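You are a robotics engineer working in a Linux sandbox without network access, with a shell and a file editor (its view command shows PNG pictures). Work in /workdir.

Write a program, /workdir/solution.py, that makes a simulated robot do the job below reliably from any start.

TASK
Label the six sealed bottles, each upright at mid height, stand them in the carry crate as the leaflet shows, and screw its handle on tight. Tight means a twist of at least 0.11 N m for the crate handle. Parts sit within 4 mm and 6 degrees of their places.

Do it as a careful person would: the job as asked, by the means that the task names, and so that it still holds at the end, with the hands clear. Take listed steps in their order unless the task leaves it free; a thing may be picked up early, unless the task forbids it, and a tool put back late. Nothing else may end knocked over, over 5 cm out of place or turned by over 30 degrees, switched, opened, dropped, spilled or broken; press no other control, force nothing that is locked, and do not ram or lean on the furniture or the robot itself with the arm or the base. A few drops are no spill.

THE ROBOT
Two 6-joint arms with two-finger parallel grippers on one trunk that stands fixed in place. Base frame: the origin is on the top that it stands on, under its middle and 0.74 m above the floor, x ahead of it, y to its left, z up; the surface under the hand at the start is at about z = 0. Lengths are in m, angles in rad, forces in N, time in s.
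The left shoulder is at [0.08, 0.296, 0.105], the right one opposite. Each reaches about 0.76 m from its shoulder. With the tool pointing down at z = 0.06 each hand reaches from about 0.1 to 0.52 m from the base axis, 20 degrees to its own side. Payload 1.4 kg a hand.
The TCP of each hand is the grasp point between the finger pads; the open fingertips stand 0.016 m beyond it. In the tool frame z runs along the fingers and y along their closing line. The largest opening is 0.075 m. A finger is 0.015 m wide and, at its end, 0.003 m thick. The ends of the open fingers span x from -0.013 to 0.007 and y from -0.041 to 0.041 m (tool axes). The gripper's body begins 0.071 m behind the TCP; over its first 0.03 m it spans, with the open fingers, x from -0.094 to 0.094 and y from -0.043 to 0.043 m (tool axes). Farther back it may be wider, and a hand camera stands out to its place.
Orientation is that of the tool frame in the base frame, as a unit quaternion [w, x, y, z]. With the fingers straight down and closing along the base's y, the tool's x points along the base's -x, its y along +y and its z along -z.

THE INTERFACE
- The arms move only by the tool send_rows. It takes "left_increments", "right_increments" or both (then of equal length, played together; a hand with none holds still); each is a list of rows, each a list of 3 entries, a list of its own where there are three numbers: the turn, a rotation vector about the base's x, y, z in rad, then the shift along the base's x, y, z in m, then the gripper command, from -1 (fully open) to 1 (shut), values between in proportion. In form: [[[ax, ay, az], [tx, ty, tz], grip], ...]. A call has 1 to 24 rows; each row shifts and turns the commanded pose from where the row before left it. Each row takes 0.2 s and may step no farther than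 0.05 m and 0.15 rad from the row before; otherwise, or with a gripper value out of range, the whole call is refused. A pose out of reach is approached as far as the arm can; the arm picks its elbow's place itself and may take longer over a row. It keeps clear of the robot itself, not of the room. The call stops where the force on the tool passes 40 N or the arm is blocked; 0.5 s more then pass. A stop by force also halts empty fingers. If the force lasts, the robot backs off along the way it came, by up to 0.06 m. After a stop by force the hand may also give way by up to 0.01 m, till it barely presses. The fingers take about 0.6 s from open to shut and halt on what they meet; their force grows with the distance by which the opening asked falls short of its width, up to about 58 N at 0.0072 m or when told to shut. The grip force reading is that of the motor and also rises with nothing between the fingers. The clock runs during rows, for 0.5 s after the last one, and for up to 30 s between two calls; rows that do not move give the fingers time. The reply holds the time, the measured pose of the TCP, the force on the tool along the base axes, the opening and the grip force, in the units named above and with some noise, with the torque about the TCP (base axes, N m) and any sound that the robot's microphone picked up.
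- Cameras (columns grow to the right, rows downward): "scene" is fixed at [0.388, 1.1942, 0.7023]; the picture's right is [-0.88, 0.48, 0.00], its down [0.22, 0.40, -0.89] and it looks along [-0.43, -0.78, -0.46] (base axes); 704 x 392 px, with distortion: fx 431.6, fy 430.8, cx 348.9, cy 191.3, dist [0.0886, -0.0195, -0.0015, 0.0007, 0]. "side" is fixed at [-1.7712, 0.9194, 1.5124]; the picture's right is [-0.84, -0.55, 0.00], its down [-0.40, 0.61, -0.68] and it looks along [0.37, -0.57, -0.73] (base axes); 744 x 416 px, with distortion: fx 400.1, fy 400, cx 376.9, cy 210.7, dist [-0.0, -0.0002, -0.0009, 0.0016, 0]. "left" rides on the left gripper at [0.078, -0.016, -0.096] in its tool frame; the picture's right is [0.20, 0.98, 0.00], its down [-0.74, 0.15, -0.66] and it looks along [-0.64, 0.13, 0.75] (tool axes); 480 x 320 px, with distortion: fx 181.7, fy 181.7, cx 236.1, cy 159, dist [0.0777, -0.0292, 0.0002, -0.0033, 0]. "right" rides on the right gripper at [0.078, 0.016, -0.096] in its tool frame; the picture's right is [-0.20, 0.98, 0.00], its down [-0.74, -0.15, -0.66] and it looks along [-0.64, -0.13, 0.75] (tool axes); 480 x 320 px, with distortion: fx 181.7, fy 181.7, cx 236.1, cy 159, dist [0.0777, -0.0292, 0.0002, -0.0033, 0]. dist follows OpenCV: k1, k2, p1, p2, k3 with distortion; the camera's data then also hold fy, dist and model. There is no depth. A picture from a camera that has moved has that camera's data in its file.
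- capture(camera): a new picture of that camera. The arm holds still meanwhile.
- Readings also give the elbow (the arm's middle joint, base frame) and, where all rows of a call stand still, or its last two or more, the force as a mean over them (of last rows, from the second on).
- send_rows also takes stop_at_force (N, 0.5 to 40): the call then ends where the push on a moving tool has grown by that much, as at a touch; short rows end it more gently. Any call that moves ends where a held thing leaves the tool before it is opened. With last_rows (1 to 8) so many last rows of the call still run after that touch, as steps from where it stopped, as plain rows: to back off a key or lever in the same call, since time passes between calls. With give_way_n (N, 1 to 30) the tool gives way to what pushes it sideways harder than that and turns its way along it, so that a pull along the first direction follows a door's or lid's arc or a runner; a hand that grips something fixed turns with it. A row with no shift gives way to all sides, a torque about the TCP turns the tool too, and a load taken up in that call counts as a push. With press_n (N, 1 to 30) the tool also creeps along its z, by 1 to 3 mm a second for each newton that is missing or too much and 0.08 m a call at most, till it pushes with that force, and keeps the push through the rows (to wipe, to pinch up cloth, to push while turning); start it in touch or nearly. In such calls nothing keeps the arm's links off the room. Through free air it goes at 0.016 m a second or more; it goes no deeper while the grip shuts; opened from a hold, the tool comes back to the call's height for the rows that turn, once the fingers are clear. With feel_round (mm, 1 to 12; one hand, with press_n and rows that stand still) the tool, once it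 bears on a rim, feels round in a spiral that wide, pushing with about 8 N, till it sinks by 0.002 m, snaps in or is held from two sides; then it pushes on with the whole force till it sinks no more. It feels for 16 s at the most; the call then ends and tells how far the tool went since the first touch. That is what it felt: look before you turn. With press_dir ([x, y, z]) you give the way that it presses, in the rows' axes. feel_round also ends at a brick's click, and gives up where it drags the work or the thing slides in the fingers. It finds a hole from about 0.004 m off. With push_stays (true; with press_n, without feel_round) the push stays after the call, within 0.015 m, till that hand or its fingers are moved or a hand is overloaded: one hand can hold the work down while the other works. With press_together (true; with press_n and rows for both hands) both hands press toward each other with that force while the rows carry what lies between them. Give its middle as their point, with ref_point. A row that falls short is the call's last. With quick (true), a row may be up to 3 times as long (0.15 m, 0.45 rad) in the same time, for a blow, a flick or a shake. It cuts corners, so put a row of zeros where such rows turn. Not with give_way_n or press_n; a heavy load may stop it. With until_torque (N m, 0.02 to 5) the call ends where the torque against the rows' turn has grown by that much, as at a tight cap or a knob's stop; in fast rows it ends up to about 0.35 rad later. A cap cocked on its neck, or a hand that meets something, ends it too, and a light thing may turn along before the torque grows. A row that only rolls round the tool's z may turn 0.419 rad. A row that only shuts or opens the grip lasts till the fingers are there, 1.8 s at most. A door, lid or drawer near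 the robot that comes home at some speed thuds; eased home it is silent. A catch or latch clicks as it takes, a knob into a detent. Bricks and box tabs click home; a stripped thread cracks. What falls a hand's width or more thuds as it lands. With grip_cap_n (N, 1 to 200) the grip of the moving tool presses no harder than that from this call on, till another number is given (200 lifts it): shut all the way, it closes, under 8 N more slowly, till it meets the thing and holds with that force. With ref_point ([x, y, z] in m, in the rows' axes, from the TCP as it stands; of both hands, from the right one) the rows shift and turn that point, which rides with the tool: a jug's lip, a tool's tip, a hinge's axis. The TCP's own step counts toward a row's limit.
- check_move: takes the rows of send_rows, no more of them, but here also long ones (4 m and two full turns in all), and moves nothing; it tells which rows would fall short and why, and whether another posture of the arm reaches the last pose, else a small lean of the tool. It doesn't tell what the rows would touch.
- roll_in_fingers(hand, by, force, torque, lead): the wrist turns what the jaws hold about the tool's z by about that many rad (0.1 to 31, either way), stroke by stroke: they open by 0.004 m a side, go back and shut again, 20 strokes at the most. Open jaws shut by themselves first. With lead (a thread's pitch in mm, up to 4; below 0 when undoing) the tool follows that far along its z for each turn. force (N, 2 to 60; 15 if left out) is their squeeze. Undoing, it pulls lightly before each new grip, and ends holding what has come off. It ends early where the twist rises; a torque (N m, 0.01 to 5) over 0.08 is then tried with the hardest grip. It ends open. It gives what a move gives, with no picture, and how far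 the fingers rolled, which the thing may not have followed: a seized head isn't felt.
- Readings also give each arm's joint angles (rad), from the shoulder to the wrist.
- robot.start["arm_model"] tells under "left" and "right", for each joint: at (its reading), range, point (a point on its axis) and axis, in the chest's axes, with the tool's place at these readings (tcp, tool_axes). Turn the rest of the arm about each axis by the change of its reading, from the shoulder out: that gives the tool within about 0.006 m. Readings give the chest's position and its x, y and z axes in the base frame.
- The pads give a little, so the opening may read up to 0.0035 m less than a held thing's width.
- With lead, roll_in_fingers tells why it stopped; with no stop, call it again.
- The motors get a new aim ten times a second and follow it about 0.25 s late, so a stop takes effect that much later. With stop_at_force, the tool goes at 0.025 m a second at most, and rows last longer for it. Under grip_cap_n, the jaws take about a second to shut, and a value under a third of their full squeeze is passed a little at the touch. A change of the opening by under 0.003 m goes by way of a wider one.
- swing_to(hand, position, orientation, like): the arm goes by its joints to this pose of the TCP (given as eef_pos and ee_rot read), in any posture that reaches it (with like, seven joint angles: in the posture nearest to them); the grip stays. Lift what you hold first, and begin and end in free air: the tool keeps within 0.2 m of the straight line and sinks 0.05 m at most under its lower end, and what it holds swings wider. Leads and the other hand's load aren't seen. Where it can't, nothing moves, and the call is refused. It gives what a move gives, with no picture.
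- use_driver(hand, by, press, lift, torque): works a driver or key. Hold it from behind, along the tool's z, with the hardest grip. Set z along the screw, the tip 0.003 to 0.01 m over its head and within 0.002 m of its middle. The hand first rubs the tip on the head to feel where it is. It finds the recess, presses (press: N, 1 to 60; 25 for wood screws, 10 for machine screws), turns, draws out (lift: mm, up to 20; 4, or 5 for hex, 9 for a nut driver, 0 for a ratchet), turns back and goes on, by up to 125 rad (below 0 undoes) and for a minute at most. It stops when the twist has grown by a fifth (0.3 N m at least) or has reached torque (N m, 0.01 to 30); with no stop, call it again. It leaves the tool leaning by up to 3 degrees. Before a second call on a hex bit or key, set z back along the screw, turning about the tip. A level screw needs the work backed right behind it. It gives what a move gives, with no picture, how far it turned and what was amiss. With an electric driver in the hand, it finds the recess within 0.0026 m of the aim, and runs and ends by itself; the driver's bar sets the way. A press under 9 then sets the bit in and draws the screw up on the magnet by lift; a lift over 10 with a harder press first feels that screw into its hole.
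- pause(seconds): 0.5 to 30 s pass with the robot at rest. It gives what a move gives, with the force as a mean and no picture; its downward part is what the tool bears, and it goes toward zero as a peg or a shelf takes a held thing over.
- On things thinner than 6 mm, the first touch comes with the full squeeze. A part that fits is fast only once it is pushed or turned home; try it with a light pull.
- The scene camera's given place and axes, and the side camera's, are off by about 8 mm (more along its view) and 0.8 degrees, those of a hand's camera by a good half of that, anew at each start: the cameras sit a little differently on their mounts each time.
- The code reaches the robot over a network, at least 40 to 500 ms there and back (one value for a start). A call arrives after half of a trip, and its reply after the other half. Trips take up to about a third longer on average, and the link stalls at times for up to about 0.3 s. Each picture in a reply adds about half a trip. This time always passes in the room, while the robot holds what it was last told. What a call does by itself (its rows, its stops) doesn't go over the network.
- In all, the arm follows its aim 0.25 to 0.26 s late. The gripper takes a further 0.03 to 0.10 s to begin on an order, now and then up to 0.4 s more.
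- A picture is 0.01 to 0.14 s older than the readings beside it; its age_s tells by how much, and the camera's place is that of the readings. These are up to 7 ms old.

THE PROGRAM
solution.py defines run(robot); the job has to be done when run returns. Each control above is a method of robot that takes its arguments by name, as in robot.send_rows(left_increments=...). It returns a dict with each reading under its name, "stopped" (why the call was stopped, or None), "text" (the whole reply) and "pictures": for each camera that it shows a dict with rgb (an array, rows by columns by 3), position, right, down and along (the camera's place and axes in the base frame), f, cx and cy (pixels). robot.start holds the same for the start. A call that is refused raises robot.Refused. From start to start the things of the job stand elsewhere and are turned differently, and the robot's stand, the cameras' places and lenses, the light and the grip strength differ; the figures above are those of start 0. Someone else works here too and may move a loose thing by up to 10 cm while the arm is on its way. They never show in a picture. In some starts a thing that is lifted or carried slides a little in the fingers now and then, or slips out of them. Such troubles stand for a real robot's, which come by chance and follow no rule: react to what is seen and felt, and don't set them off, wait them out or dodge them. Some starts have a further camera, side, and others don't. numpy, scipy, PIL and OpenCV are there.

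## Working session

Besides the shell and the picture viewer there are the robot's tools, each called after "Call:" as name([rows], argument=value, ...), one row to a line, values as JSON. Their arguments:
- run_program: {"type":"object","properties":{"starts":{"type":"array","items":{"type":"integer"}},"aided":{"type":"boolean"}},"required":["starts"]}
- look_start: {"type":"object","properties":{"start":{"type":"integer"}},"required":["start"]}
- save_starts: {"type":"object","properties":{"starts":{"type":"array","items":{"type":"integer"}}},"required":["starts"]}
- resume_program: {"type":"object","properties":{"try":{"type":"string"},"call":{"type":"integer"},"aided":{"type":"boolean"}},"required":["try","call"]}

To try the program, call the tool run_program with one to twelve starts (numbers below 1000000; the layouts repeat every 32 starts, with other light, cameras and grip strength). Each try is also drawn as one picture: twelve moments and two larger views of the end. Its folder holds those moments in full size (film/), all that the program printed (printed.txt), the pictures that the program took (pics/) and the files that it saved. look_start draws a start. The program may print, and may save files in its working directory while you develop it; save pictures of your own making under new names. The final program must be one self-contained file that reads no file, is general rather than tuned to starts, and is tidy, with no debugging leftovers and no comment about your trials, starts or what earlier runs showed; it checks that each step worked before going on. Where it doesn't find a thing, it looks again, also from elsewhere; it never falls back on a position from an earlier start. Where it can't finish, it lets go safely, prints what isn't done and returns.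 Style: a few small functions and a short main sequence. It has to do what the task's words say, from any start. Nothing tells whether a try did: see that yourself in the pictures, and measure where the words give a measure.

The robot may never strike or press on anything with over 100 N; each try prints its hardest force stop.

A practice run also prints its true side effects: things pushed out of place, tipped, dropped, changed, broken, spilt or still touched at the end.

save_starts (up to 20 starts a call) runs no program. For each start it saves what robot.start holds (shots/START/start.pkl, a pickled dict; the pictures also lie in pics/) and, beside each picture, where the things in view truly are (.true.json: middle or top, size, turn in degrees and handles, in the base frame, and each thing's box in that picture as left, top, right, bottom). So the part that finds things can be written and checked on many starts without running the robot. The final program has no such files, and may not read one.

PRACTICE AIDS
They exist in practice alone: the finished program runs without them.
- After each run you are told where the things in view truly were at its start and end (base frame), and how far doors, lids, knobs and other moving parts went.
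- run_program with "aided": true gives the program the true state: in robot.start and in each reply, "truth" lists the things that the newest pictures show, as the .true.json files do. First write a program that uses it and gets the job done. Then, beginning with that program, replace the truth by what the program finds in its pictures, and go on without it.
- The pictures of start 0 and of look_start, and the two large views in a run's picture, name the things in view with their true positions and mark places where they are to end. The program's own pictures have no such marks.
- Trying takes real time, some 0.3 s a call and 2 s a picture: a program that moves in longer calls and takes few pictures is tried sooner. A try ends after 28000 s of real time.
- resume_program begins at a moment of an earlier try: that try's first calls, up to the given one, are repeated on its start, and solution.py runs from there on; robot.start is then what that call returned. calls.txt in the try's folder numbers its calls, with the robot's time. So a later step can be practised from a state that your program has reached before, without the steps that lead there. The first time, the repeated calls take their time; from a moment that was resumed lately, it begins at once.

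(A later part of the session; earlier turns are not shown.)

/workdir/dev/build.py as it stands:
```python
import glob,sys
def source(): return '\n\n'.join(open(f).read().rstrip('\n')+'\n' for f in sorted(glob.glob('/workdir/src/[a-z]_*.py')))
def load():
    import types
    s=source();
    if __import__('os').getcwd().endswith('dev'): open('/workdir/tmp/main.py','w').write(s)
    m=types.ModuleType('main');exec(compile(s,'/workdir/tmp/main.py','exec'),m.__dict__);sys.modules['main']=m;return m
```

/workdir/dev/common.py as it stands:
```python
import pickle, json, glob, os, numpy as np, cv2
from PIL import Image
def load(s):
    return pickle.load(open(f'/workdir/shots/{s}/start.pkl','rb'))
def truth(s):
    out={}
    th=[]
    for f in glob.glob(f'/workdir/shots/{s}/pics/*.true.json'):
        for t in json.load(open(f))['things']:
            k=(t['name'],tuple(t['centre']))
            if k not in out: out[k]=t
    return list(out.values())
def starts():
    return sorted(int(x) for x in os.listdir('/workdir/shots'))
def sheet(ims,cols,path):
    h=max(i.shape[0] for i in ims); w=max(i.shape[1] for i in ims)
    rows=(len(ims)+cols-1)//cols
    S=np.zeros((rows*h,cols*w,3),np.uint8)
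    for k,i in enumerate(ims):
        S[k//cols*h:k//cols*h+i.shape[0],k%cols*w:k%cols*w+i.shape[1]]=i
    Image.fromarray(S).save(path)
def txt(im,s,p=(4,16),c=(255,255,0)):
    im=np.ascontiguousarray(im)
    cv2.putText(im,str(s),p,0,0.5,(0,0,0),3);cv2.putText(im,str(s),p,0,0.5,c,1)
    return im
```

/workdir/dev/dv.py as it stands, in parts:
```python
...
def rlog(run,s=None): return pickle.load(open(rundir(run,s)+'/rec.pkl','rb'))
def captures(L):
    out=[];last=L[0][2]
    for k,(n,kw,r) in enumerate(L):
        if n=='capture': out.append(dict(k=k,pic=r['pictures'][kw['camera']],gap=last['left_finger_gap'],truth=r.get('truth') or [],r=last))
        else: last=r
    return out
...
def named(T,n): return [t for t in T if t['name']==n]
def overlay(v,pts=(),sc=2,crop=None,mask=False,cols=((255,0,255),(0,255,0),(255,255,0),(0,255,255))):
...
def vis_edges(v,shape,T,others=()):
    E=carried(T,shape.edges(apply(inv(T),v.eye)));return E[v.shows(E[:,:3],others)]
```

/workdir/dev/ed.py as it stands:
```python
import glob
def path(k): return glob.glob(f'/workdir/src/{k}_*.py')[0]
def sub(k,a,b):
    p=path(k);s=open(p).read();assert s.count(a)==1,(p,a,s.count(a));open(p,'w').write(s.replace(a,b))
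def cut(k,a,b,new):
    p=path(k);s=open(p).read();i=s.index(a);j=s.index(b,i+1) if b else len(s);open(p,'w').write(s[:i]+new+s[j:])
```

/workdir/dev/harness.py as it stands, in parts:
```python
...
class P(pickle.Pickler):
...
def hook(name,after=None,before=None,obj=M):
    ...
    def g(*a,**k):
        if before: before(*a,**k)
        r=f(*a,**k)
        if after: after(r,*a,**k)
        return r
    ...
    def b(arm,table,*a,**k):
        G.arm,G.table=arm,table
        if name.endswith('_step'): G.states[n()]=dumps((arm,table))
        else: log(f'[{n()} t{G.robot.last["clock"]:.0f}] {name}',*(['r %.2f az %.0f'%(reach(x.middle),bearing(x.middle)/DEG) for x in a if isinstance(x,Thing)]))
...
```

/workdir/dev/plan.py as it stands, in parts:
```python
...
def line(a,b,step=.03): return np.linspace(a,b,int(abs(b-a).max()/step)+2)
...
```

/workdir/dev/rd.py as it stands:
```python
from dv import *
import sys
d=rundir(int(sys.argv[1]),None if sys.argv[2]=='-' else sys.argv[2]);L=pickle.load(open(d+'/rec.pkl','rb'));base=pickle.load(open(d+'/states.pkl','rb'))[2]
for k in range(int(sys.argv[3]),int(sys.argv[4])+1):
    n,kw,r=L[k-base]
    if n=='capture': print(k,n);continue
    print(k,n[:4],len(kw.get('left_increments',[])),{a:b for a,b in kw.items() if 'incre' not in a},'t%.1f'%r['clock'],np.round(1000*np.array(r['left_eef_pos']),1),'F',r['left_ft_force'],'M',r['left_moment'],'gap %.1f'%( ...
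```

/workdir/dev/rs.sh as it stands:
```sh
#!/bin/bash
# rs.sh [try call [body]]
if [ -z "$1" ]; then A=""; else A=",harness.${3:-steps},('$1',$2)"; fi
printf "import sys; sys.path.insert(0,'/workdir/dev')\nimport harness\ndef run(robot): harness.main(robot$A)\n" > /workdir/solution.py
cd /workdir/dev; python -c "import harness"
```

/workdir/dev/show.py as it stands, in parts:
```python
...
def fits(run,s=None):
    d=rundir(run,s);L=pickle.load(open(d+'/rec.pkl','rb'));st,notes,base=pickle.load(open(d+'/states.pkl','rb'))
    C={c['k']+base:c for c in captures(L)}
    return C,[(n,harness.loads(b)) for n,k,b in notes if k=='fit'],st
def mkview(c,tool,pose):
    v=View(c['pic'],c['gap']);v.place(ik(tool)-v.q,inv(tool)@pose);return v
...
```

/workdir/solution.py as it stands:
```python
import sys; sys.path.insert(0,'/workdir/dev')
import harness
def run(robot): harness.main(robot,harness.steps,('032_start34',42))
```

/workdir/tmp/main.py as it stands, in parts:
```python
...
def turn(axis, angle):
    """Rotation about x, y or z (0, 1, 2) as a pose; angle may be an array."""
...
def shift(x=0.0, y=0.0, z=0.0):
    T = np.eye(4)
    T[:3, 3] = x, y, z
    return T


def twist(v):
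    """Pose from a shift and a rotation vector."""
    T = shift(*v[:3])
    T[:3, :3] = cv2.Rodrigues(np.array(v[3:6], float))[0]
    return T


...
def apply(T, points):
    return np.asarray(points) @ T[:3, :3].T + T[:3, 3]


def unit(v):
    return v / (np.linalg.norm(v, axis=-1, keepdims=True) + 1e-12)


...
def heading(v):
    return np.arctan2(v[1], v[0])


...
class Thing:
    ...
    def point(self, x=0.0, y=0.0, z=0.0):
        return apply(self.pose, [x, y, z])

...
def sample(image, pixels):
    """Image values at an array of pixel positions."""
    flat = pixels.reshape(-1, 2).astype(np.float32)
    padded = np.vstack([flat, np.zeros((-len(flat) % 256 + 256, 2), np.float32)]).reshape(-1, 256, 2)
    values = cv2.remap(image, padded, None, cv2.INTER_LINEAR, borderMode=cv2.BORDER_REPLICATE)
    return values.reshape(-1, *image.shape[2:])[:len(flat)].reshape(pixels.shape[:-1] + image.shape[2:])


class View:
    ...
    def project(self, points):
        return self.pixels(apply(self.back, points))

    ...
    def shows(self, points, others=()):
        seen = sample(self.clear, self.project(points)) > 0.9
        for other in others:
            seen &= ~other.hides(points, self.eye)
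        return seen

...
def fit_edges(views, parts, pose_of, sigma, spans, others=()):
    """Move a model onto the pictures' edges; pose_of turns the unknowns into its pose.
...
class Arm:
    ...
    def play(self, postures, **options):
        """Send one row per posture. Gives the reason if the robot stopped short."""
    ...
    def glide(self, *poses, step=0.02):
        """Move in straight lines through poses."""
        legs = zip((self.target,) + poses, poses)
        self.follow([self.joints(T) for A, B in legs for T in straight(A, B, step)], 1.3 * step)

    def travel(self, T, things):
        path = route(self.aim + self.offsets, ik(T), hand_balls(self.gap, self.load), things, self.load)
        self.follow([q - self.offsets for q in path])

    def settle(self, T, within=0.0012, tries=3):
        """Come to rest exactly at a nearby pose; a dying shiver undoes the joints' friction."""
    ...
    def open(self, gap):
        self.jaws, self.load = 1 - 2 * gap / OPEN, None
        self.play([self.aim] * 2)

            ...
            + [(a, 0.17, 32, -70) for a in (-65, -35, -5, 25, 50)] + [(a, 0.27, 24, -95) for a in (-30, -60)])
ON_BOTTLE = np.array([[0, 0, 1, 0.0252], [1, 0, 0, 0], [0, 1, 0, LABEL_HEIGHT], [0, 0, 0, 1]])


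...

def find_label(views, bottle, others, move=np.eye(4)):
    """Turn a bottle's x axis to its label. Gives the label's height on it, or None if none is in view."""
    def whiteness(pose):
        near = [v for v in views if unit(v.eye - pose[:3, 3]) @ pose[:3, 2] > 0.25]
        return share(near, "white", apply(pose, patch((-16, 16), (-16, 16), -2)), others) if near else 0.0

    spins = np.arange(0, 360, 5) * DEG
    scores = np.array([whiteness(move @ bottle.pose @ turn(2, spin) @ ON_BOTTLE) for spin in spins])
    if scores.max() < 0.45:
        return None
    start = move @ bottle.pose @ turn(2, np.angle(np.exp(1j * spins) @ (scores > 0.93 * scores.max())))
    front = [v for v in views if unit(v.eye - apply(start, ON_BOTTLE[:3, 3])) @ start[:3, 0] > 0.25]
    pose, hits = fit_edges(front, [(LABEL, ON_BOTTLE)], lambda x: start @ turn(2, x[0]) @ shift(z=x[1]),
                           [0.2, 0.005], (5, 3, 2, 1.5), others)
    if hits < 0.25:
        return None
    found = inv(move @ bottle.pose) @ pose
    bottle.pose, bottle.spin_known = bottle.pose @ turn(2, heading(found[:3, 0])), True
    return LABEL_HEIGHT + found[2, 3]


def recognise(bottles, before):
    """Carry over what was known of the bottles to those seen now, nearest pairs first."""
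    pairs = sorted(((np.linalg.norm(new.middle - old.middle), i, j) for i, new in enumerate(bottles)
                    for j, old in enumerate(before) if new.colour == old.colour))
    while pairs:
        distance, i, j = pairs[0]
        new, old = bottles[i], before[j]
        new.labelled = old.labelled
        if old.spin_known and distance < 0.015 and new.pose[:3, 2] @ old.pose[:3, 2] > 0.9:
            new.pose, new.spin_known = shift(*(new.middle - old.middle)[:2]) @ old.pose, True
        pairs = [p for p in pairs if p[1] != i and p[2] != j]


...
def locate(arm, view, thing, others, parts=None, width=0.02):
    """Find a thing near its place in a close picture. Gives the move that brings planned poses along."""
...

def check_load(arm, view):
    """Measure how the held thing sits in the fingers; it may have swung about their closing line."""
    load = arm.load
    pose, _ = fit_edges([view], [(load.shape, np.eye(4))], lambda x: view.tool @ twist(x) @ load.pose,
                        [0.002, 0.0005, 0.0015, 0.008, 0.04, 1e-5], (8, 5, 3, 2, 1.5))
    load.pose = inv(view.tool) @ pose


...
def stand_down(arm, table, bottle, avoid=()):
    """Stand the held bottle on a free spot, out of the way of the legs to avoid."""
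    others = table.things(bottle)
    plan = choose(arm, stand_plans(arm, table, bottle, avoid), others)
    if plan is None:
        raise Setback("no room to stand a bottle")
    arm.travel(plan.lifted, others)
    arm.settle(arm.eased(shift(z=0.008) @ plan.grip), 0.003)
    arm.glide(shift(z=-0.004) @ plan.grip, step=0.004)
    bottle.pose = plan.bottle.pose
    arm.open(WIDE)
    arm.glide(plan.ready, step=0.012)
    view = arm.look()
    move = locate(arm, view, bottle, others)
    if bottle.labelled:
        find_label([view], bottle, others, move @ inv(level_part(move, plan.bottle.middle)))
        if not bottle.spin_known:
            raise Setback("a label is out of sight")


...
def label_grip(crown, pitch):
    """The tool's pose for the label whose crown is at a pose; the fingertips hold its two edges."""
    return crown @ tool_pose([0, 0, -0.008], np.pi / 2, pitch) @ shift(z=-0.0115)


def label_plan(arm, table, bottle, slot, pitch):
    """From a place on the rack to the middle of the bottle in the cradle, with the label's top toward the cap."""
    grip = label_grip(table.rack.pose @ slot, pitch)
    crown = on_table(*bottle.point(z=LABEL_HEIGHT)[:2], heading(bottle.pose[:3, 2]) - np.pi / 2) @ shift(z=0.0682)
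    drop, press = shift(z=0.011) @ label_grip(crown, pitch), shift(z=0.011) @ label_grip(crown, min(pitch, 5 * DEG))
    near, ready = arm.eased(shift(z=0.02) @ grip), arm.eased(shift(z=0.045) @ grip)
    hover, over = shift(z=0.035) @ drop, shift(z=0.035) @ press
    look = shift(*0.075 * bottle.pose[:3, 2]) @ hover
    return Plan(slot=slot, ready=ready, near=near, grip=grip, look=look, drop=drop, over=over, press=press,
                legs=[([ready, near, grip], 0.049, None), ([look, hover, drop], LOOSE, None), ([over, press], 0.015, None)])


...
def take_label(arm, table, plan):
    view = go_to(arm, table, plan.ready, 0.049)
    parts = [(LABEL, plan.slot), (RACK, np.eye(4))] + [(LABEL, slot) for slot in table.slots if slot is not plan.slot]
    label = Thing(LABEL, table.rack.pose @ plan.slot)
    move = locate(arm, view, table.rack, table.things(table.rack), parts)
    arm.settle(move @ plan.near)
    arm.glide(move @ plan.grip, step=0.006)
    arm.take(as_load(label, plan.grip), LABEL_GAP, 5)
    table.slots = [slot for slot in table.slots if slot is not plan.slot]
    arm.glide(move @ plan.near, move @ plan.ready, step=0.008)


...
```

View /workdir/tmp/a.png

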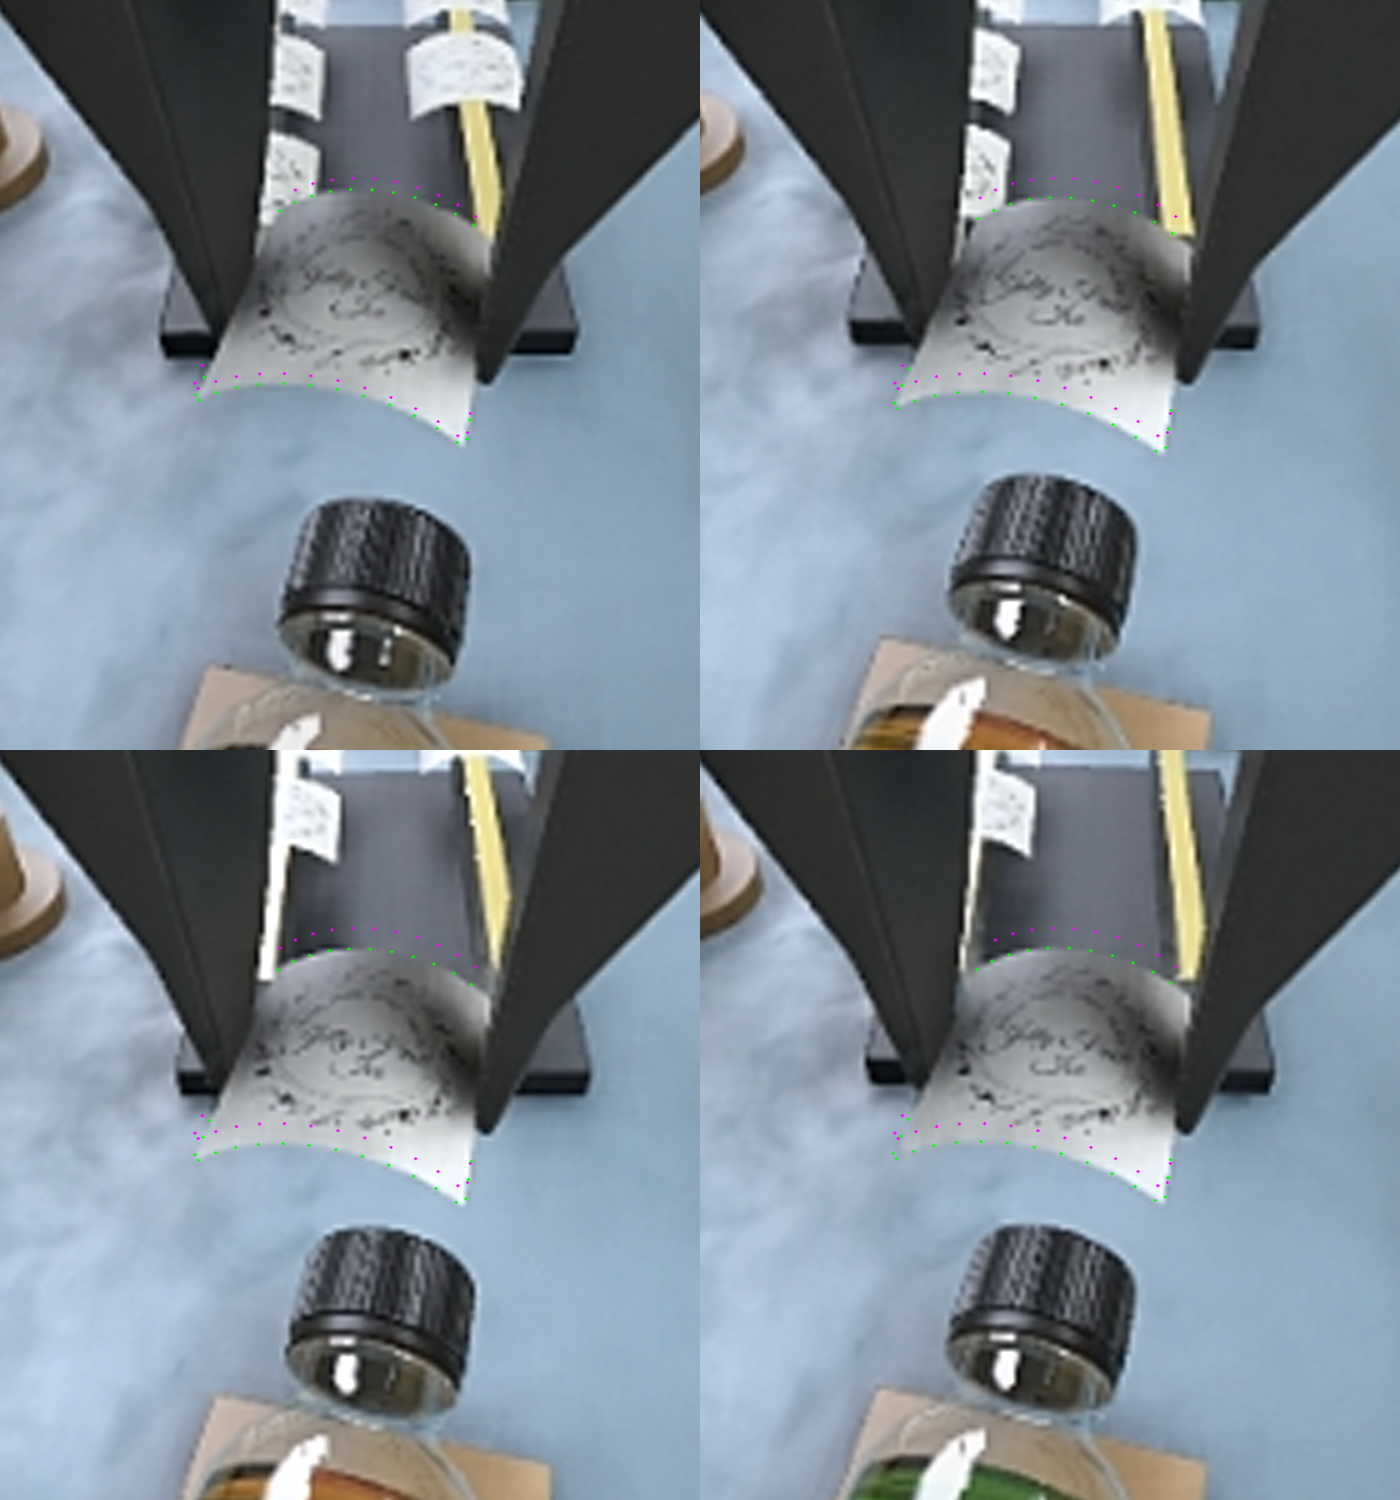

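```bash
cd /workdir/dev; cat > t19.py <<'EOF'
from show import *
run=int(sys.argv[1]);C,F,st=fits(run);ims=[]
for n in map(int,sys.argv[2:]):
    shape,pose,move,parts,others,tool,cam=[x for k,x in F if k==n][0]
    v=mkview(C[n],tool,cam);b=Thing(BOTTLE,move@pose)
    h=find_label([v],b,[]);T=C[n]['truth']
    tb=min(named(T,'sealed bottle'),key=lambda t:np.linalg.norm(t['centre']-b.middle));t=min(named(T,'sticky label'),key=lambda t:np.linalg.norm(t['centre']-b.middle))
    d=np.array(t['centre'])-tb['centre'];print(n,h,heading(b.pose[:3,0])/DEG,heading(d)/DEG,tb['yaw'],t['yaw'],t['tilt'])
    c=np.array([480,320])-v.project(b.point(z=.075))
    ims.append(overlay(v,[vis_edges(v,LABEL,b.pose@shift(z=(h or .075)-LABEL_HEIGHT)@ON_BOTTLE),vis_edges(v,BOTTLE,b.pose)],7,(c[0]-50,max(c[1]-55,0),c[0]+50,c[1]+45)))
sheet(ims,2,'/workdir/tmp/a.png')
EOF
python t19.py 33 96 149 203 260
```

```text
Traceback (most recent call last):
  File "/workdir/dev/t19.py", line 6, in <module>
    h=find_label([v],b,[]);T=C[n]['truth']
  File "/workdir/dev/harness.py", line 33, in g
    if after: after(r,*a,**k)
              ~~~~~^^^^^^^^^^
  File "/workdir/dev/harness.py", line 52, in a_label
    t=nearest('sticky label',bottle.point(.025,0,.075));b=nearest('sealed bottle',bottle.middle)
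  File "/workdir/dev/harness.py", line 20, in nearest
    T=[t for t in G.robot.truth or [] if t['name']==name]
                  ^^^^^^^^^^^^^
AttributeError: 'NoneType' object has no attribute 'truth'
```

```bash
cd /workdir/dev; sed -i 's/^        if before: before(\*a,\*\*k)/        if G.robot is None: return f(*a,**k)\n        if before: before(*a,**k)/' harness.py; python t19.py 33 96 149 203 260
```

```text
96 0.07108236051359434 -111.44939884499615 -114.2277453179541 147.0 -22.0 90
149 0.07061611412263602 -90.54188574804523 -92.72631099390627 -43.0 0.0 90
203 0.07018966915331154 104.10847760366595 103.39249775375112 -6.0 -165.0 90
260 0.07070556884413087 6.258946428948547 -8.130102354155984 34.0 81.0 90
```

View /workdir/tmp/a.png

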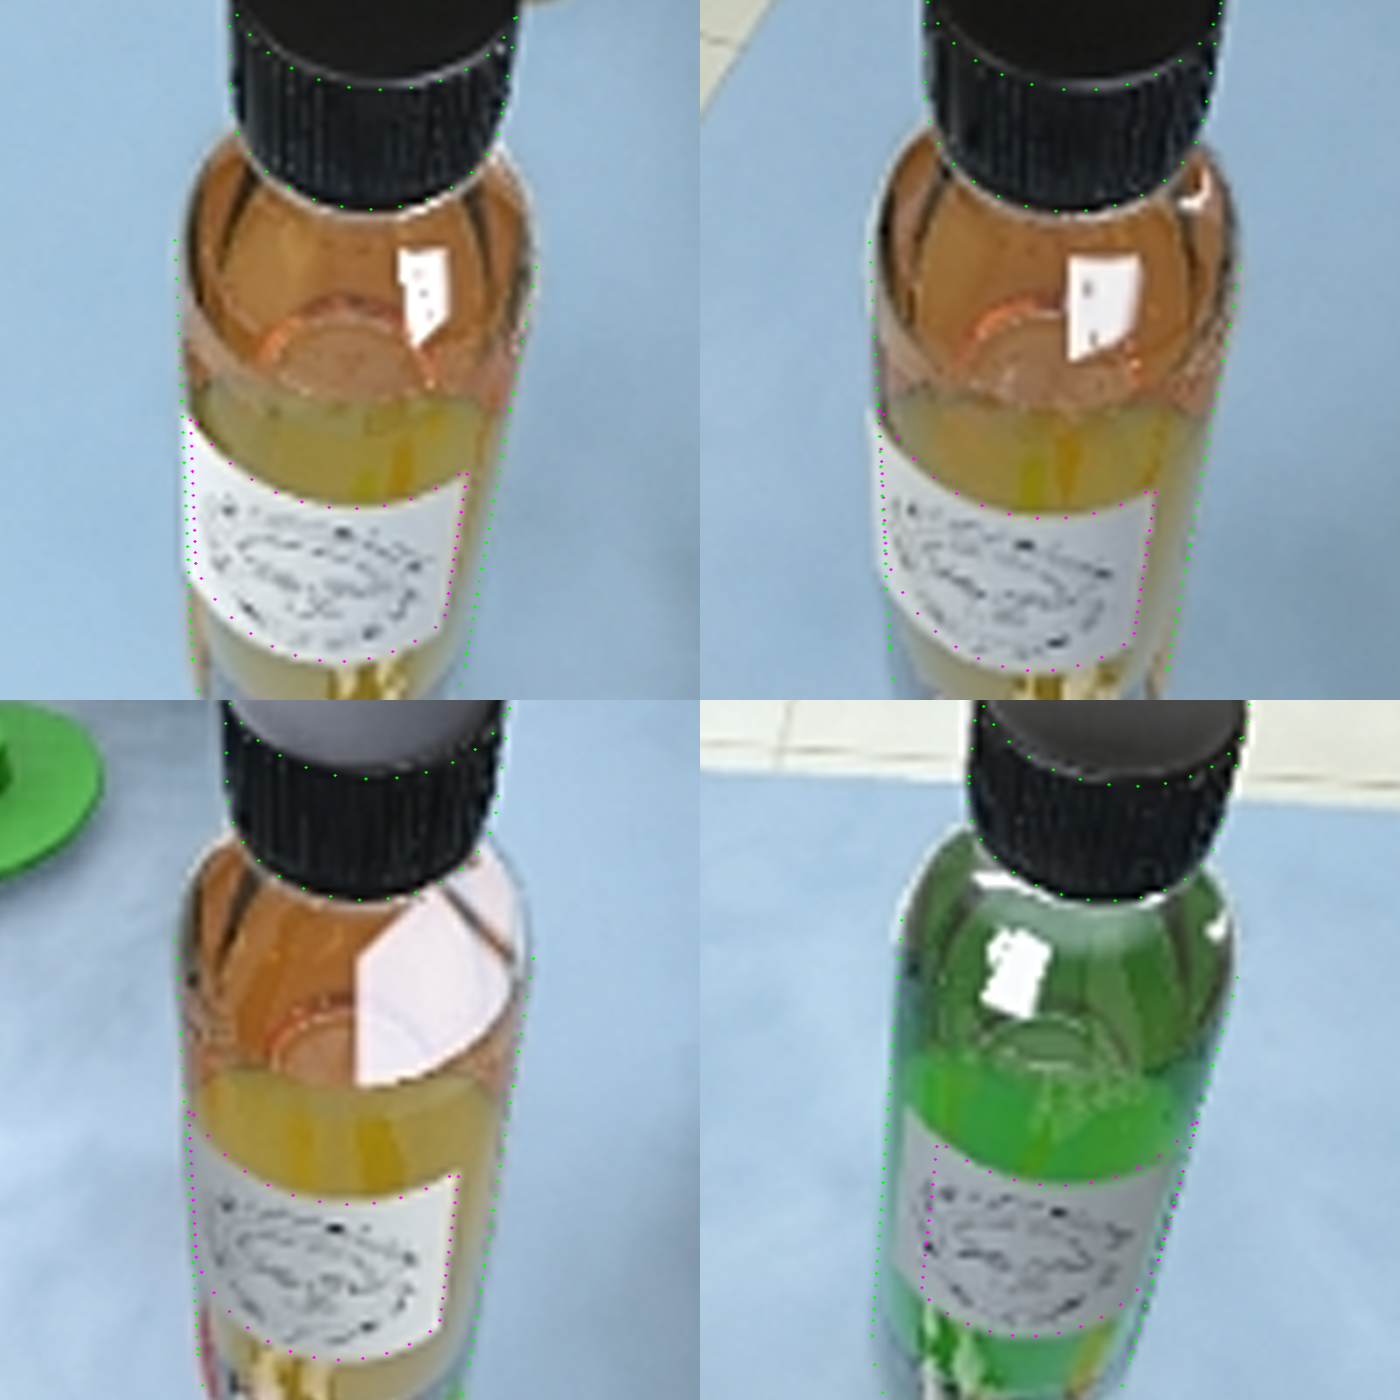

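```bash
cd /workdir/dev; cat > /tmp/e1.py <<'EOF'
from ed import *
cut('f','def find_label(','def recognise','''def find_label(views, bottle, others, move=np.eye(4)):
    """Turn a bottle's x axis to its label. Gives the label's height on it, or None if none is in view."""
    spins, heights = np.meshgrid(np.arange(0, 360, 2) * DEG, np.arange(25, 126) * MM)
    outward = np.c_[np.cos(spins).ravel(), np.sin(spins).ravel(), np.zeros(spins.size)]
    points = apply(move @ bottle.pose, 0.0252 * outward + np.outer(heights, [0, 0, 1]))
    outward, total, count = outward @ (move @ bottle.pose)[:3, :3].T, 0.0, 0.3
    for view in views:
        _, saturation, value = cv2.cvtColor(sample(view.smooth, view.project(points))[None], cv2.COLOR_RGB2HSV)[0].T
        seen = view.shows(points, others) * np.clip(5 * (unit(view.eye - points) * outward).sum(1) - 1, 0, 1)
        total, count = total + seen * np.clip(np.minimum((0.2 - saturation) / 0.08, (value - 50) / 30), -1, 1), count + seen
    unrolled = np.tile((total / count).reshape(spins.shape).astype(np.float32), 3)
    paper, margin = (cv2.blur(unrolled, size)[:, 180:360] for size in ((47, 41), (57, 51)))
    score = paper - 0.75 * margin
    best = np.clip(score - 0.96 * score.max(), 0, None)
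    if score.max() < 0.25:
        return None
    bottle.pose, bottle.spin_known = bottle.pose @ turn(2, np.angle((best * np.exp(1j * spins)).sum())), True
    return (best * heights).sum() / best.sum()


''')
sub('f','''ON_BOTTLE = np.array([[0, 0, 1, 0.0252], [1, 0, 0, 0], [0, 1, 0, LABEL_HEIGHT], [0, 0, 0, 1]])
''','')
sub('e','''    def travel(self''','''    def creep(self, T):
        """Glide to a pose close by, then take up the lag that friction leaves."""
        self.glide(T, step=0.005)
        self.play([self.aim + np.clip(self.aim - self.q, -0.02, 0.02)] * 2)

    def travel(self''')
sub('h','@ shift(z=-0.0115)','@ shift(z=-0.009)')
sub('h','arm.glide(move @ plan.grip, step=0.006)','arm.creep(move @ plan.grip)')
sub('h','''    move = locate(arm, view, bottle, others)
    arm.settle(move @ shift(z=0.014) @ plan.drop, 0.0008)
    arm.glide(move @ plan.drop, step=0.004)
''','''    planned = arm.load.pose
    check_load(arm, view)
    move = locate(arm, view, bottle, others)
    drop = move @ plan.drop @ planned @ inv(arm.load.pose)
    arm.settle(shift(z=0.012) @ drop, 0.0008)
    arm.creep(drop)
''')
sub('h','drop, press = shift(z=0.011) @ label_grip(crown, pitch), shift(z=0.011) @ label_grip(crown, min(pitch, 5 * DEG))','drop, press = shift(z=0.0105) @ label_grip(crown, pitch), shift(z=0.0135) @ label_grip(crown, min(pitch, 5 * DEG))')
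cut('f','def check_load(',None,'''def check_load(arm, view):
    """Measure how the held thing sits in the fingers; it may have slid, or swung about their closing line."""
    load = arm.load
    pose, hits = fit_edges([view], [(load.shape, np.eye(4))], lambda x: view.tool @ twist(x) @ load.pose,
                           [0.002, 0.0005, 0.0015, 0.008, 0.04, 1e-5], (8, 5, 3, 2, 1.5))
    load.pose = inv(view.tool) @ pose
''')
EOF
PYTHONPATH=. python /tmp/e1.py; cat > t19.py <<'EOF'
from show import *
run=int(sys.argv[1]);C,F,st=fits(run);ims=[]
for n in map(int,sys.argv[2:]):
    shape,pose,move,parts,others,tool,cam=[x for k,x in F if k==n][0]
    v=mkview(C[n],tool,cam);b=Thing(BOTTLE,move@pose)
    h=find_label([v],b,[]);T=C[n]['truth']
    tb=min(named(T,'sealed bottle'),key=lambda t:np.linalg.norm(t['centre']-b.middle));t=min(named(T,'sticky label'),key=lambda t:np.linalg.norm(t['centre']-b.middle))
    d=np.array(t['centre'])-tb['centre'];print(n,h,78.5+1000*d@b.pose[:3,2],heading(b.pose[:3,0])/DEG,t['yaw']-90,np.arctan2(d@b.pose[:3,1],d@b.pose[:3,0])/DEG)
EOF
python t19.py 33 96 149 203 260 80 134 188 245 98 151 206 69 124
```

```text
96 0.07043897772489276 73.51088086338106 -108.85409439688328 -112.0 -5.293080956974833
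149 0.0698034512935514 72.52342437679329 -83.87143837805908 -90.0 -8.782148451922472
203 0.06956767919068996 71.51774734931797 107.98439137480116 -255.0 -4.711642016619673
260 0.07000604865522922 73.54164452516099 -7.9927363954733295 -9.0 -0.22071103125389466
80 0.07529319964157348 74.47038331547492 -1.4972836491919341 90.0 0.13592414868460176
134 0.07417873455233291 73.47474774751079 -0.9227031678400371 -269.0 0.5567006079026174
188 0.07414146504698971 71.49089796183466 0.17455190521528727 -269.0 1.8333032536252911
245 0.07500000000000001 73.45815550411722 -177.5404493580749 -269.0 -0.685032532366608
98 None 73.56564183085648 -0.0003987657841260873 -112.0 -117.19591603539038
151 None 73.70093406776422 0.0025123300678186766 -112.0 -154.29715072796145
206 None 73.41354380118648 -0.00033593865292776105 -112.0 -105.79683968585482
69 None 159.39444639940078 89.22380762883164 -269.0 173.80338865095757
124 None 153.51246028173756 -89.53643190936336 -268.0 -179.66564571209898
```

```bash
cd /workdir/dev; python - <<'EOF'
from ed import *
sub('f','((47, 41), (57, 51))','((49, 41), (59, 51))')
EOF
./rs.sh 033_start34 277
```

```text
(no output)
```

Call:
resume_program(try="033_start34", call=277, aided=true)

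```text
start 34: the program ran to its end; ended at 554 s after 3 calls; force stops 0; side effects: bottle cradle was pushed out of place; picture: runs/034_start34/film.png
truly, at the start (base frame, m): carry crate middle [0.424, 0.429, 0.031], turned -88.0 degrees; sealed bottle middle [0.231, 0.654, 0.079], turned -73.0 degrees; sticky label middle [0.25, 0.194, 0.042], turned -167.0 degrees; sealed bottle middle [0.28, 0.528, 0.079], turned 116.0 degrees; sticky label middle [0.261, 0.14, 0.042], turned -167.0 degrees; sealed bottle middle [0.38, 0.591, 0.079], turned 113.0 degrees; sticky label middle [0.273, 0.086, 0.042], turned -167.0 degrees; sealed bottle middle [0.214, 0.74, 0.079], turned -69.0 degrees; sticky label middle [0.314, 0.208, 0.042], turned -167.0 degrees; sealed bottle middle [0.33, 0.683, 0.079], turned 175.0 degrees; sticky label middle [0.326, 0.154, 0.042], turned -167.0 degrees; sealed bottle middle [0.454, 0.705, 0.079], turned -146.0 degrees; crate handle middle [0.436, 0.175, 0.088], turned -123.0 degrees; drip tray middle [0.428, -0.315, 0.011], turned -90.0 degrees; stand base middle [0.318, -0.315, 0.111], turned -90.0 degrees; funnel rail middle [0.509, -0.315, 0.018], turned -90.0 degrees
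truly, at the end (base frame, m): carry crate middle [0.424, 0.429, 0.031], turned -88.0 degrees; sealed bottle middle [0.261, 0.61, 0.025], turned -180.0 degrees; sticky label middle [0.136, 0.49, 0.006], turned -127.0 degrees; sealed bottle middle [0.132, 0.494, 0.027], turned 53.0 degrees; sticky label middle [0.261, 0.14, 0.042], turned -168.0 degrees; sealed bottle middle [0.38, 0.591, 0.079], turned 113.0 degrees; sticky label middle [0.231, 0.072, 0.004], turned 12.0 degrees; sealed bottle middle [0.203, 0.357, 0.034], turned -24.0 degrees; sticky label middle [0.211, 0.369, 0.016], turned -14.0 degrees; sealed bottle middle [0.356, 0.28, 0.025], turned 48.0 degrees; sticky label middle [0.326, 0.154, 0.042], turned -168.0 degrees; sealed bottle middle [0.454, 0.705, 0.079], turned -146.0 degrees; sticky label middle [0.338, 0.101, 0.042], turned -168.0 degrees; crate handle middle [0.436, 0.175, 0.088], turned -123.0 degrees; bottle cradle middle [0.217, 0.433, 0.018], turned -105.0 degrees; label rack middle [0.294, 0.147, 0.023], turned -78.0 degrees
Setback('stopped in row 8 (left hand): the held thing left the tool; the commanded pose is now the measured one') call 278 steps:83>labelling_step:1506>take_label:1418>go_to:1175>travel:946>follow:932
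```

```bash
cd /workdir; grep -v tint runs/034_start34/log.txt | cut -c1-150
```

```text
[277 t550] take_label
   278 STOP stopped in row 8 (left hand): the held thing left the tool; the commanded pose is now the measured one clock: 553.7
left_eef_pos: [0.324, 0.319, 0.1513]
left_ee_rot: [0.198, 0.422, 0.875, -0.132]
left_ft_force: [-0.3, 0.5, 1.2]
left_moment: [-0.04, -0.01, -0.01]
left_finger_gap: 0.0493
left_gripper_for
```

```bash
cd /workdir; head -5 runs/033_start34/calls.txt; sed -n '41,46p;275,279p' runs/033_start34/calls.txt; wc -l runs/03[234]_start34/calls.txt; sed -n '41,46p;275,281p' runs/034_start34/calls.txt; diff <(head -277 runs/033_start34/calls.txt) <(head -277 runs/034_start34/calls.txt) | head; ls -la --time-style=full-iso runs/03[234]_start34/ | cut -c30-
```

```text
1 1.9 s send_rows
2 3.7 s send_rows
3 5.5 s send_rows
4 9.4 s send_rows
5 10.4 s send_rows
41 41.1 s send_rows
42 41.2 s capture
43 48.0 s send_rows
44 48.1 s capture
45 51.8 s send_rows
46 54.8 s send_rows
275 570.3 s send_rows
276 571.5 s send_rows
277 572.9 s send_rows
278 579.6 s send_rows
279 580.6 s send_rows
   73 runs/032_start34/calls.txt
  287 runs/033_start34/calls.txt
  280 runs/034_start34/calls.txt
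  640 total
41 41.1 s send_rows
42 41.2 s capture
43 48.0 s send_rows
44 48.0 s capture
45 51.8 s send_rows
46 54.7 s send_rows
275 547.4 s send_rows
276 548.4 s send_rows
277 549.8 s send_rows
278 553.7 s send_rows
279 553.7 s capture
280 553.9 s capture
44c44
< 44 48.1 s capture
---
> 44 48.0 s capture
46,47c46,47
< 46 54.8 s send_rows
< 47 56.5 s send_rows
---
> 46 54.7 s send_rows
> 47 56.4 s send_rows


 4096 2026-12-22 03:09:01.162770722 +0000 .
 4096 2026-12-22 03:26:18.878806487 +0000 ..
 1415 1970-01-01 00:00:00.000000000 +0000 calls.txt
 4096 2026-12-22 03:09:01.118770721 +0000 film
14657 1970-01-01 00:00:00.000000000 +0000 film.png
 2532 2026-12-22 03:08:34.138769791 +0000 log.txt
 4096 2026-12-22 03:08:37.837481774 +0000 pics
  105 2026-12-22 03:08:34.138769791 +0000 printed.txt
74563 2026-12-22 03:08:37.882769920 +0000 rec.pkl
   97 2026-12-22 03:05:13.268636787 +0000 solution.py
08894 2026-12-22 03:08:37.887110960 +0000 states.pkl



 4096 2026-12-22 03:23:16.730800209 +0000 .
 4096 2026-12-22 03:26:18.878806487 +0000 ..
 6031 1970-01-01 00:00:00.000000000 +0000 calls.txt
 4096 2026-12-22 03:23:16.638800206 +0000 film
67422 1970-01-01 00:00:00.000000000 +0000 film.png
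 7576 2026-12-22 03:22:23.490798374 +0000 log.txt
 4096 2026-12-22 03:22:36.589419570 +0000 pics
   90 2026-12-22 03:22:33.130798706 +0000 printed.txt
72933 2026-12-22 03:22:36.626798827 +0000 rec.pkl
  130 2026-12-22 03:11:36.468063205 +0000 solution.py
07153 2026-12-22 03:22:36.633443452 +0000 states.pkl



4096 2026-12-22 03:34:49.430824082 +0000 .
4096 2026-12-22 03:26:18.878806487 +0000 ..
5879 1970-01-01 00:00:00.000000000 +0000 calls.txt
4096 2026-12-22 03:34:49.414824082 +0000 film
9742 1970-01-01 00:00:00.000000000 +0000 film.png
 338 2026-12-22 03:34:23.534823190 +0000 log.txt
4096 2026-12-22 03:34:28.967308647 +0000 pics
 201 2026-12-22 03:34:23.534823190 +0000 printed.txt
6787 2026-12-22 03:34:28.994710407 +0000 rec.pkl
 131 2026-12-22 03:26:18.888646790 +0000 solution.py
9581 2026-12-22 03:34:28.995865057 +0000 states.pkl
```

View /workdir/runs/034_start34/film.png

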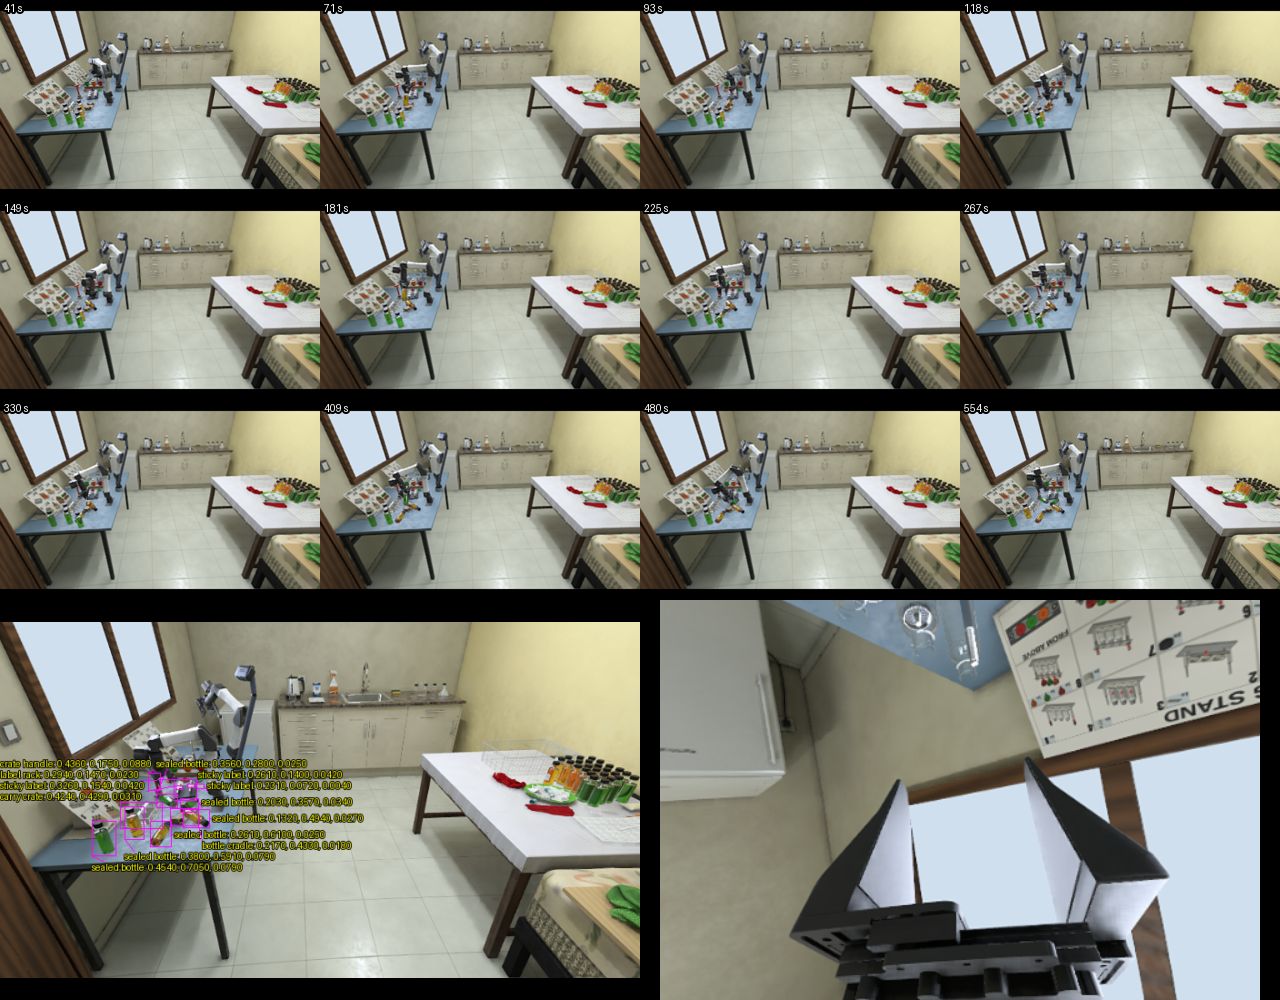

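```bash
cd /workdir; python - <<'EOF'
a,b=([float(l.split()[1]) for l in open(f'runs/{r}_start34/calls.txt')] for r in ('033','034'))
for k in range(43,160):
    da,db=a[k]-a[k-1],b[k]-b[k-1]
    if abs(da-db)>.25: print(k+1,round(a[k],1),round(da,1),round(db,1))
EOF
ls runs/033_start34/ runs/034_start34/film; tail -c 600 runs/034_start34/log.txt
```

```text
58 80.8 1.4 2.2
88 142.4 1.3 0.8
110 191.8 1.2 0.8
111 197.3 5.5 1.7
114 207.2 7.6 3.0
120 217.7 1.6 5.6
123 226.3 5.5 1.3
137 253.2 3.7 4.0
138 256.1 2.9 3.9
140 262.2 5.0 2.6
141 263.5 1.3 0.8
142 269.4 5.9 1.3
143 271.2 1.8 0.7
148 281.1 1.6 1.2
150 287.6 6.5 3.0
158 306.3 5.5 1.0
runs/033_start34/:
calls.txt
film
film.png
log.txt
pics
printed.txt
rec.pkl
solution.py
states.pkl

runs/034_start34/film:
00_41s.png
01_71s.png
02_93s.png
03_118s.png
04_149s.png
05_181s.png
06_225s.png
07_267s.png
08_330s.png
09_409s.png
10_480s.png
11_554s.png
[277 t550] take_label
   278 STOP stopped in row 8 (left hand): the held thing left the tool; the commanded pose is now the measured one clock: 553.7
left_eef_pos: [0.324, 0.319, 0.1513]
left_ee_rot: [0.198, 0.422, 0.875, -0.132]
left_ft_force: [-0.3, 0.5, 1.2]
left_moment: [-0.04, -0.01, -0.01]
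left_finger_gap: 0.0493
left_gripper_for
```

```bash
cd /workdir; cat > solution.py <<'EOF'
def run(robot):
    print(robot.start['text'][:400])
    r=robot.capture(camera='left');r=robot.capture(camera='scene')
    print([(t['centre'],t['yaw'],t['tilt']) for t in r['truth'] if t['name'] in('sealed bottle','bottle cradle') and t['centre'][2]<.07])
EOF
cd dev; python rd.py 33 - 54 59;python rd.py 33 - 84 89;  python - <<'EOF'
from dv import *
L=rlog(33)
for c in captures(L)[:5]: print(c['k']+42,[(t['centre'],t['yaw'],t['tilt']) for t in c['truth'] if t['name'] in('sealed bottle','bottle cradle') and t['centre'][2]<.07])
EOF
```

```text
54 send 12 {} t71.3 [256.6 377.1 165.5] F [0.3, -0.4, -2.4] M [-0.11, -0.02, 0.02] gap 31.2 53.6  []
55 send 4 {} t72.7 [258.1 377.6 156.7] F [0.3, -1.4, 0.0] M [-0.07, 0.05, 0.03] gap 31.2 53.3  []
56 send 1 {'grip_cap_n': 12} t74.0 [257.6 377.7 155.2] F [-0.6, -0.4, -2.6] M [-0.09, 0.0, 0.02] gap 31.9 13.7  []
57 send 24 {} t79.4 [256.9 309.8  37.3] F [-0.2, -1.3, 0.9] M [0.07, 0.04, -0.01] gap 31.4 12.5  []
58 send 2 {} t80.8 [256.9 310.6  36.7] F [-0.5, -0.9, 0.4] M [-0.04, 0.06, 0.02] gap 46.2 0.1  []
59 send 3 {} t82.0 [257.2 310.5  89.7] F [-0.4, -1.0, -1.0] M [-0.03, -0.05, 0.01] gap 46.2 0.0  []
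84 send 12 {} t132.1 [258.4 313.6  40.2] F [0.5, 0.1, -0.5] M [-0.01, -0.03, -0.04] gap 53.7 0.1  []
85 send 1 {'grip_cap_n': 10} t134.8 [257.7 313.3  40.2] F [1.3, 0.4, 0.3] M [-0.04, 0.04, -0.03] gap 32.3 10.9  []
86 send 3 {} t136.0 [257.7 313.3  40.2] F [0.7, 0.2, -0.3] M [-0.04, 0.01, -0.03] gap 32.3 11.3  []
87 send 22 {} t141.1 [254.7 367.6 190.2] F [1.5, 3.2, -2.1] M [-0.09, 0.06, -0.08] gap 32.3 10.9  []
88 send 1 {'grip_cap_n': 60} t142.4 [254.4 366.7 191.1] F [-0.3, 0.1, -3.4] M [-0.12, 0.04, -0.01] gap 32.1 52.0  []
89 send 24 {} t148.1 [167.9 541.4 264. ] F [1.2, 1.3, 1.4] M [-0.08, 0.09, -0.01] gap 32.1 51.4  []
44 [([0.253, 0.395, 0.018], -90.0, 0)]
52 [([0.253, 0.395, 0.018], -90.0, 0)]
61 [([0.254, 0.387, 0.043], 0.0, 90)]
69 [([0.254, 0.387, 0.043], 0.0, 90), ([0.254, 0.399, 0.018], -90.0, 0)]
80 [([0.254, 0.387, 0.043], 0.0, 90), ([0.254, 0.399, 0.018], -90.0, 0)]
```

Call:
resume_program(try="033_start34", call=59, aided=true)

```text
start 34: the program ran to its end; ended at 83 s after 2 calls; force stops 0; side effects: none; picture: runs/035_start34/film.png
truly, at the start (base frame, m): carry crate middle [0.424, 0.429, 0.031], turned -88.0 degrees; sealed bottle middle [0.231, 0.654, 0.079], turned -73.0 degrees; sticky label middle [0.25, 0.194, 0.042], turned -167.0 degrees; sealed bottle middle [0.28, 0.528, 0.079], turned 116.0 degrees; sticky label middle [0.261, 0.14, 0.042], turned -167.0 degrees; sealed bottle middle [0.38, 0.591, 0.079], turned 113.0 degrees; sticky label middle [0.273, 0.086, 0.042], turned -167.0 degrees; sealed bottle middle [0.214, 0.74, 0.079], turned -69.0 degrees; sticky label middle [0.314, 0.208, 0.042], turned -167.0 degrees; sealed bottle middle [0.33, 0.683, 0.079], turned 175.0 degrees; sticky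 label middle [0.326, 0.154, 0.042], turned -167.0 degrees; sealed bottle middle [0.454, 0.705, 0.079], turned -146.0 degrees; crate handle middle [0.436, 0.175, 0.088], turned -123.0 degrees; drip tray middle [0.428, -0.315, 0.011], turned -90.0 degrees; stand base middle [0.318, -0.315, 0.111], turned -90.0 degrees; funnel rail middle [0.509, -0.315, 0.018], turned -90.0 degrees
truly, at the end (base frame, m): carry crate middle [0.424, 0.429, 0.031], turned -88.0 degrees; sealed bottle middle [0.231, 0.654, 0.079], turned -73.0 degrees; sticky label middle [0.25, 0.194, 0.042], turned -167.0 degrees; sealed bottle middle [0.254, 0.386, 0.043], turned 0.0 degrees; sticky label middle [0.261, 0.14, 0.042], turned -167.0 degrees; sealed bottle middle [0.38, 0.591, 0.079], turned 113.0 degrees; sticky label middle [0.273, 0.086, 0.042], turned -167.0 degrees; sealed bottle middle [0.214, 0.74, 0.079], turned -69.0 degrees; sticky label middle [0.314, 0.208, 0.042], turned -167.0 degrees; sealed bottle middle [0.33, 0.683, 0.079], turned 175.0 degrees; sticky label middle [0.326, 0.154, 0.042], turned -167.0 degrees; sealed bottle middle [0.454, 0.705, 0.079], turned -146.0 degrees; sticky label middle [0.338, 0.101, 0.042], turned -167.0 degrees; crate handle middle [0.436, 0.175, 0.088], turned -123.0 degrees; bottle cradle middle [0.254, 0.418, 0.018], turned -90.0 degrees; label rack middle [0.294, 0.147, 0.023], turned -77.0 degrees
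clock: 82.7
left_eef_pos: [0.2563, 0.3121, 0.0889]
left_ee_rot: [0.067, 0.718, 0.691, -0.054]
left_ft_force: [-0.5, -0.1, -3.2]
left_moment: [-0.01, -0.1, 0.05]
left_finger_gap: 0.0465
left_gripper_force: 0.0
left_joint angles: [0.012, -0.309, 0.0, 2.208, 1.227, 1.398, -1.595]
left_elbow: [0.0018, 0.3014, 0.3564]
right_eef_pos: [0.2536, -0.4124, 0.3198]
right_ee_rot: [0.35, 0.246, 0.899, -0.096]
r
[([0.254, 0.386, 0.043], 0.0, 86), ([0.254, 0.418, 0.018], -90.0, 0)]
```

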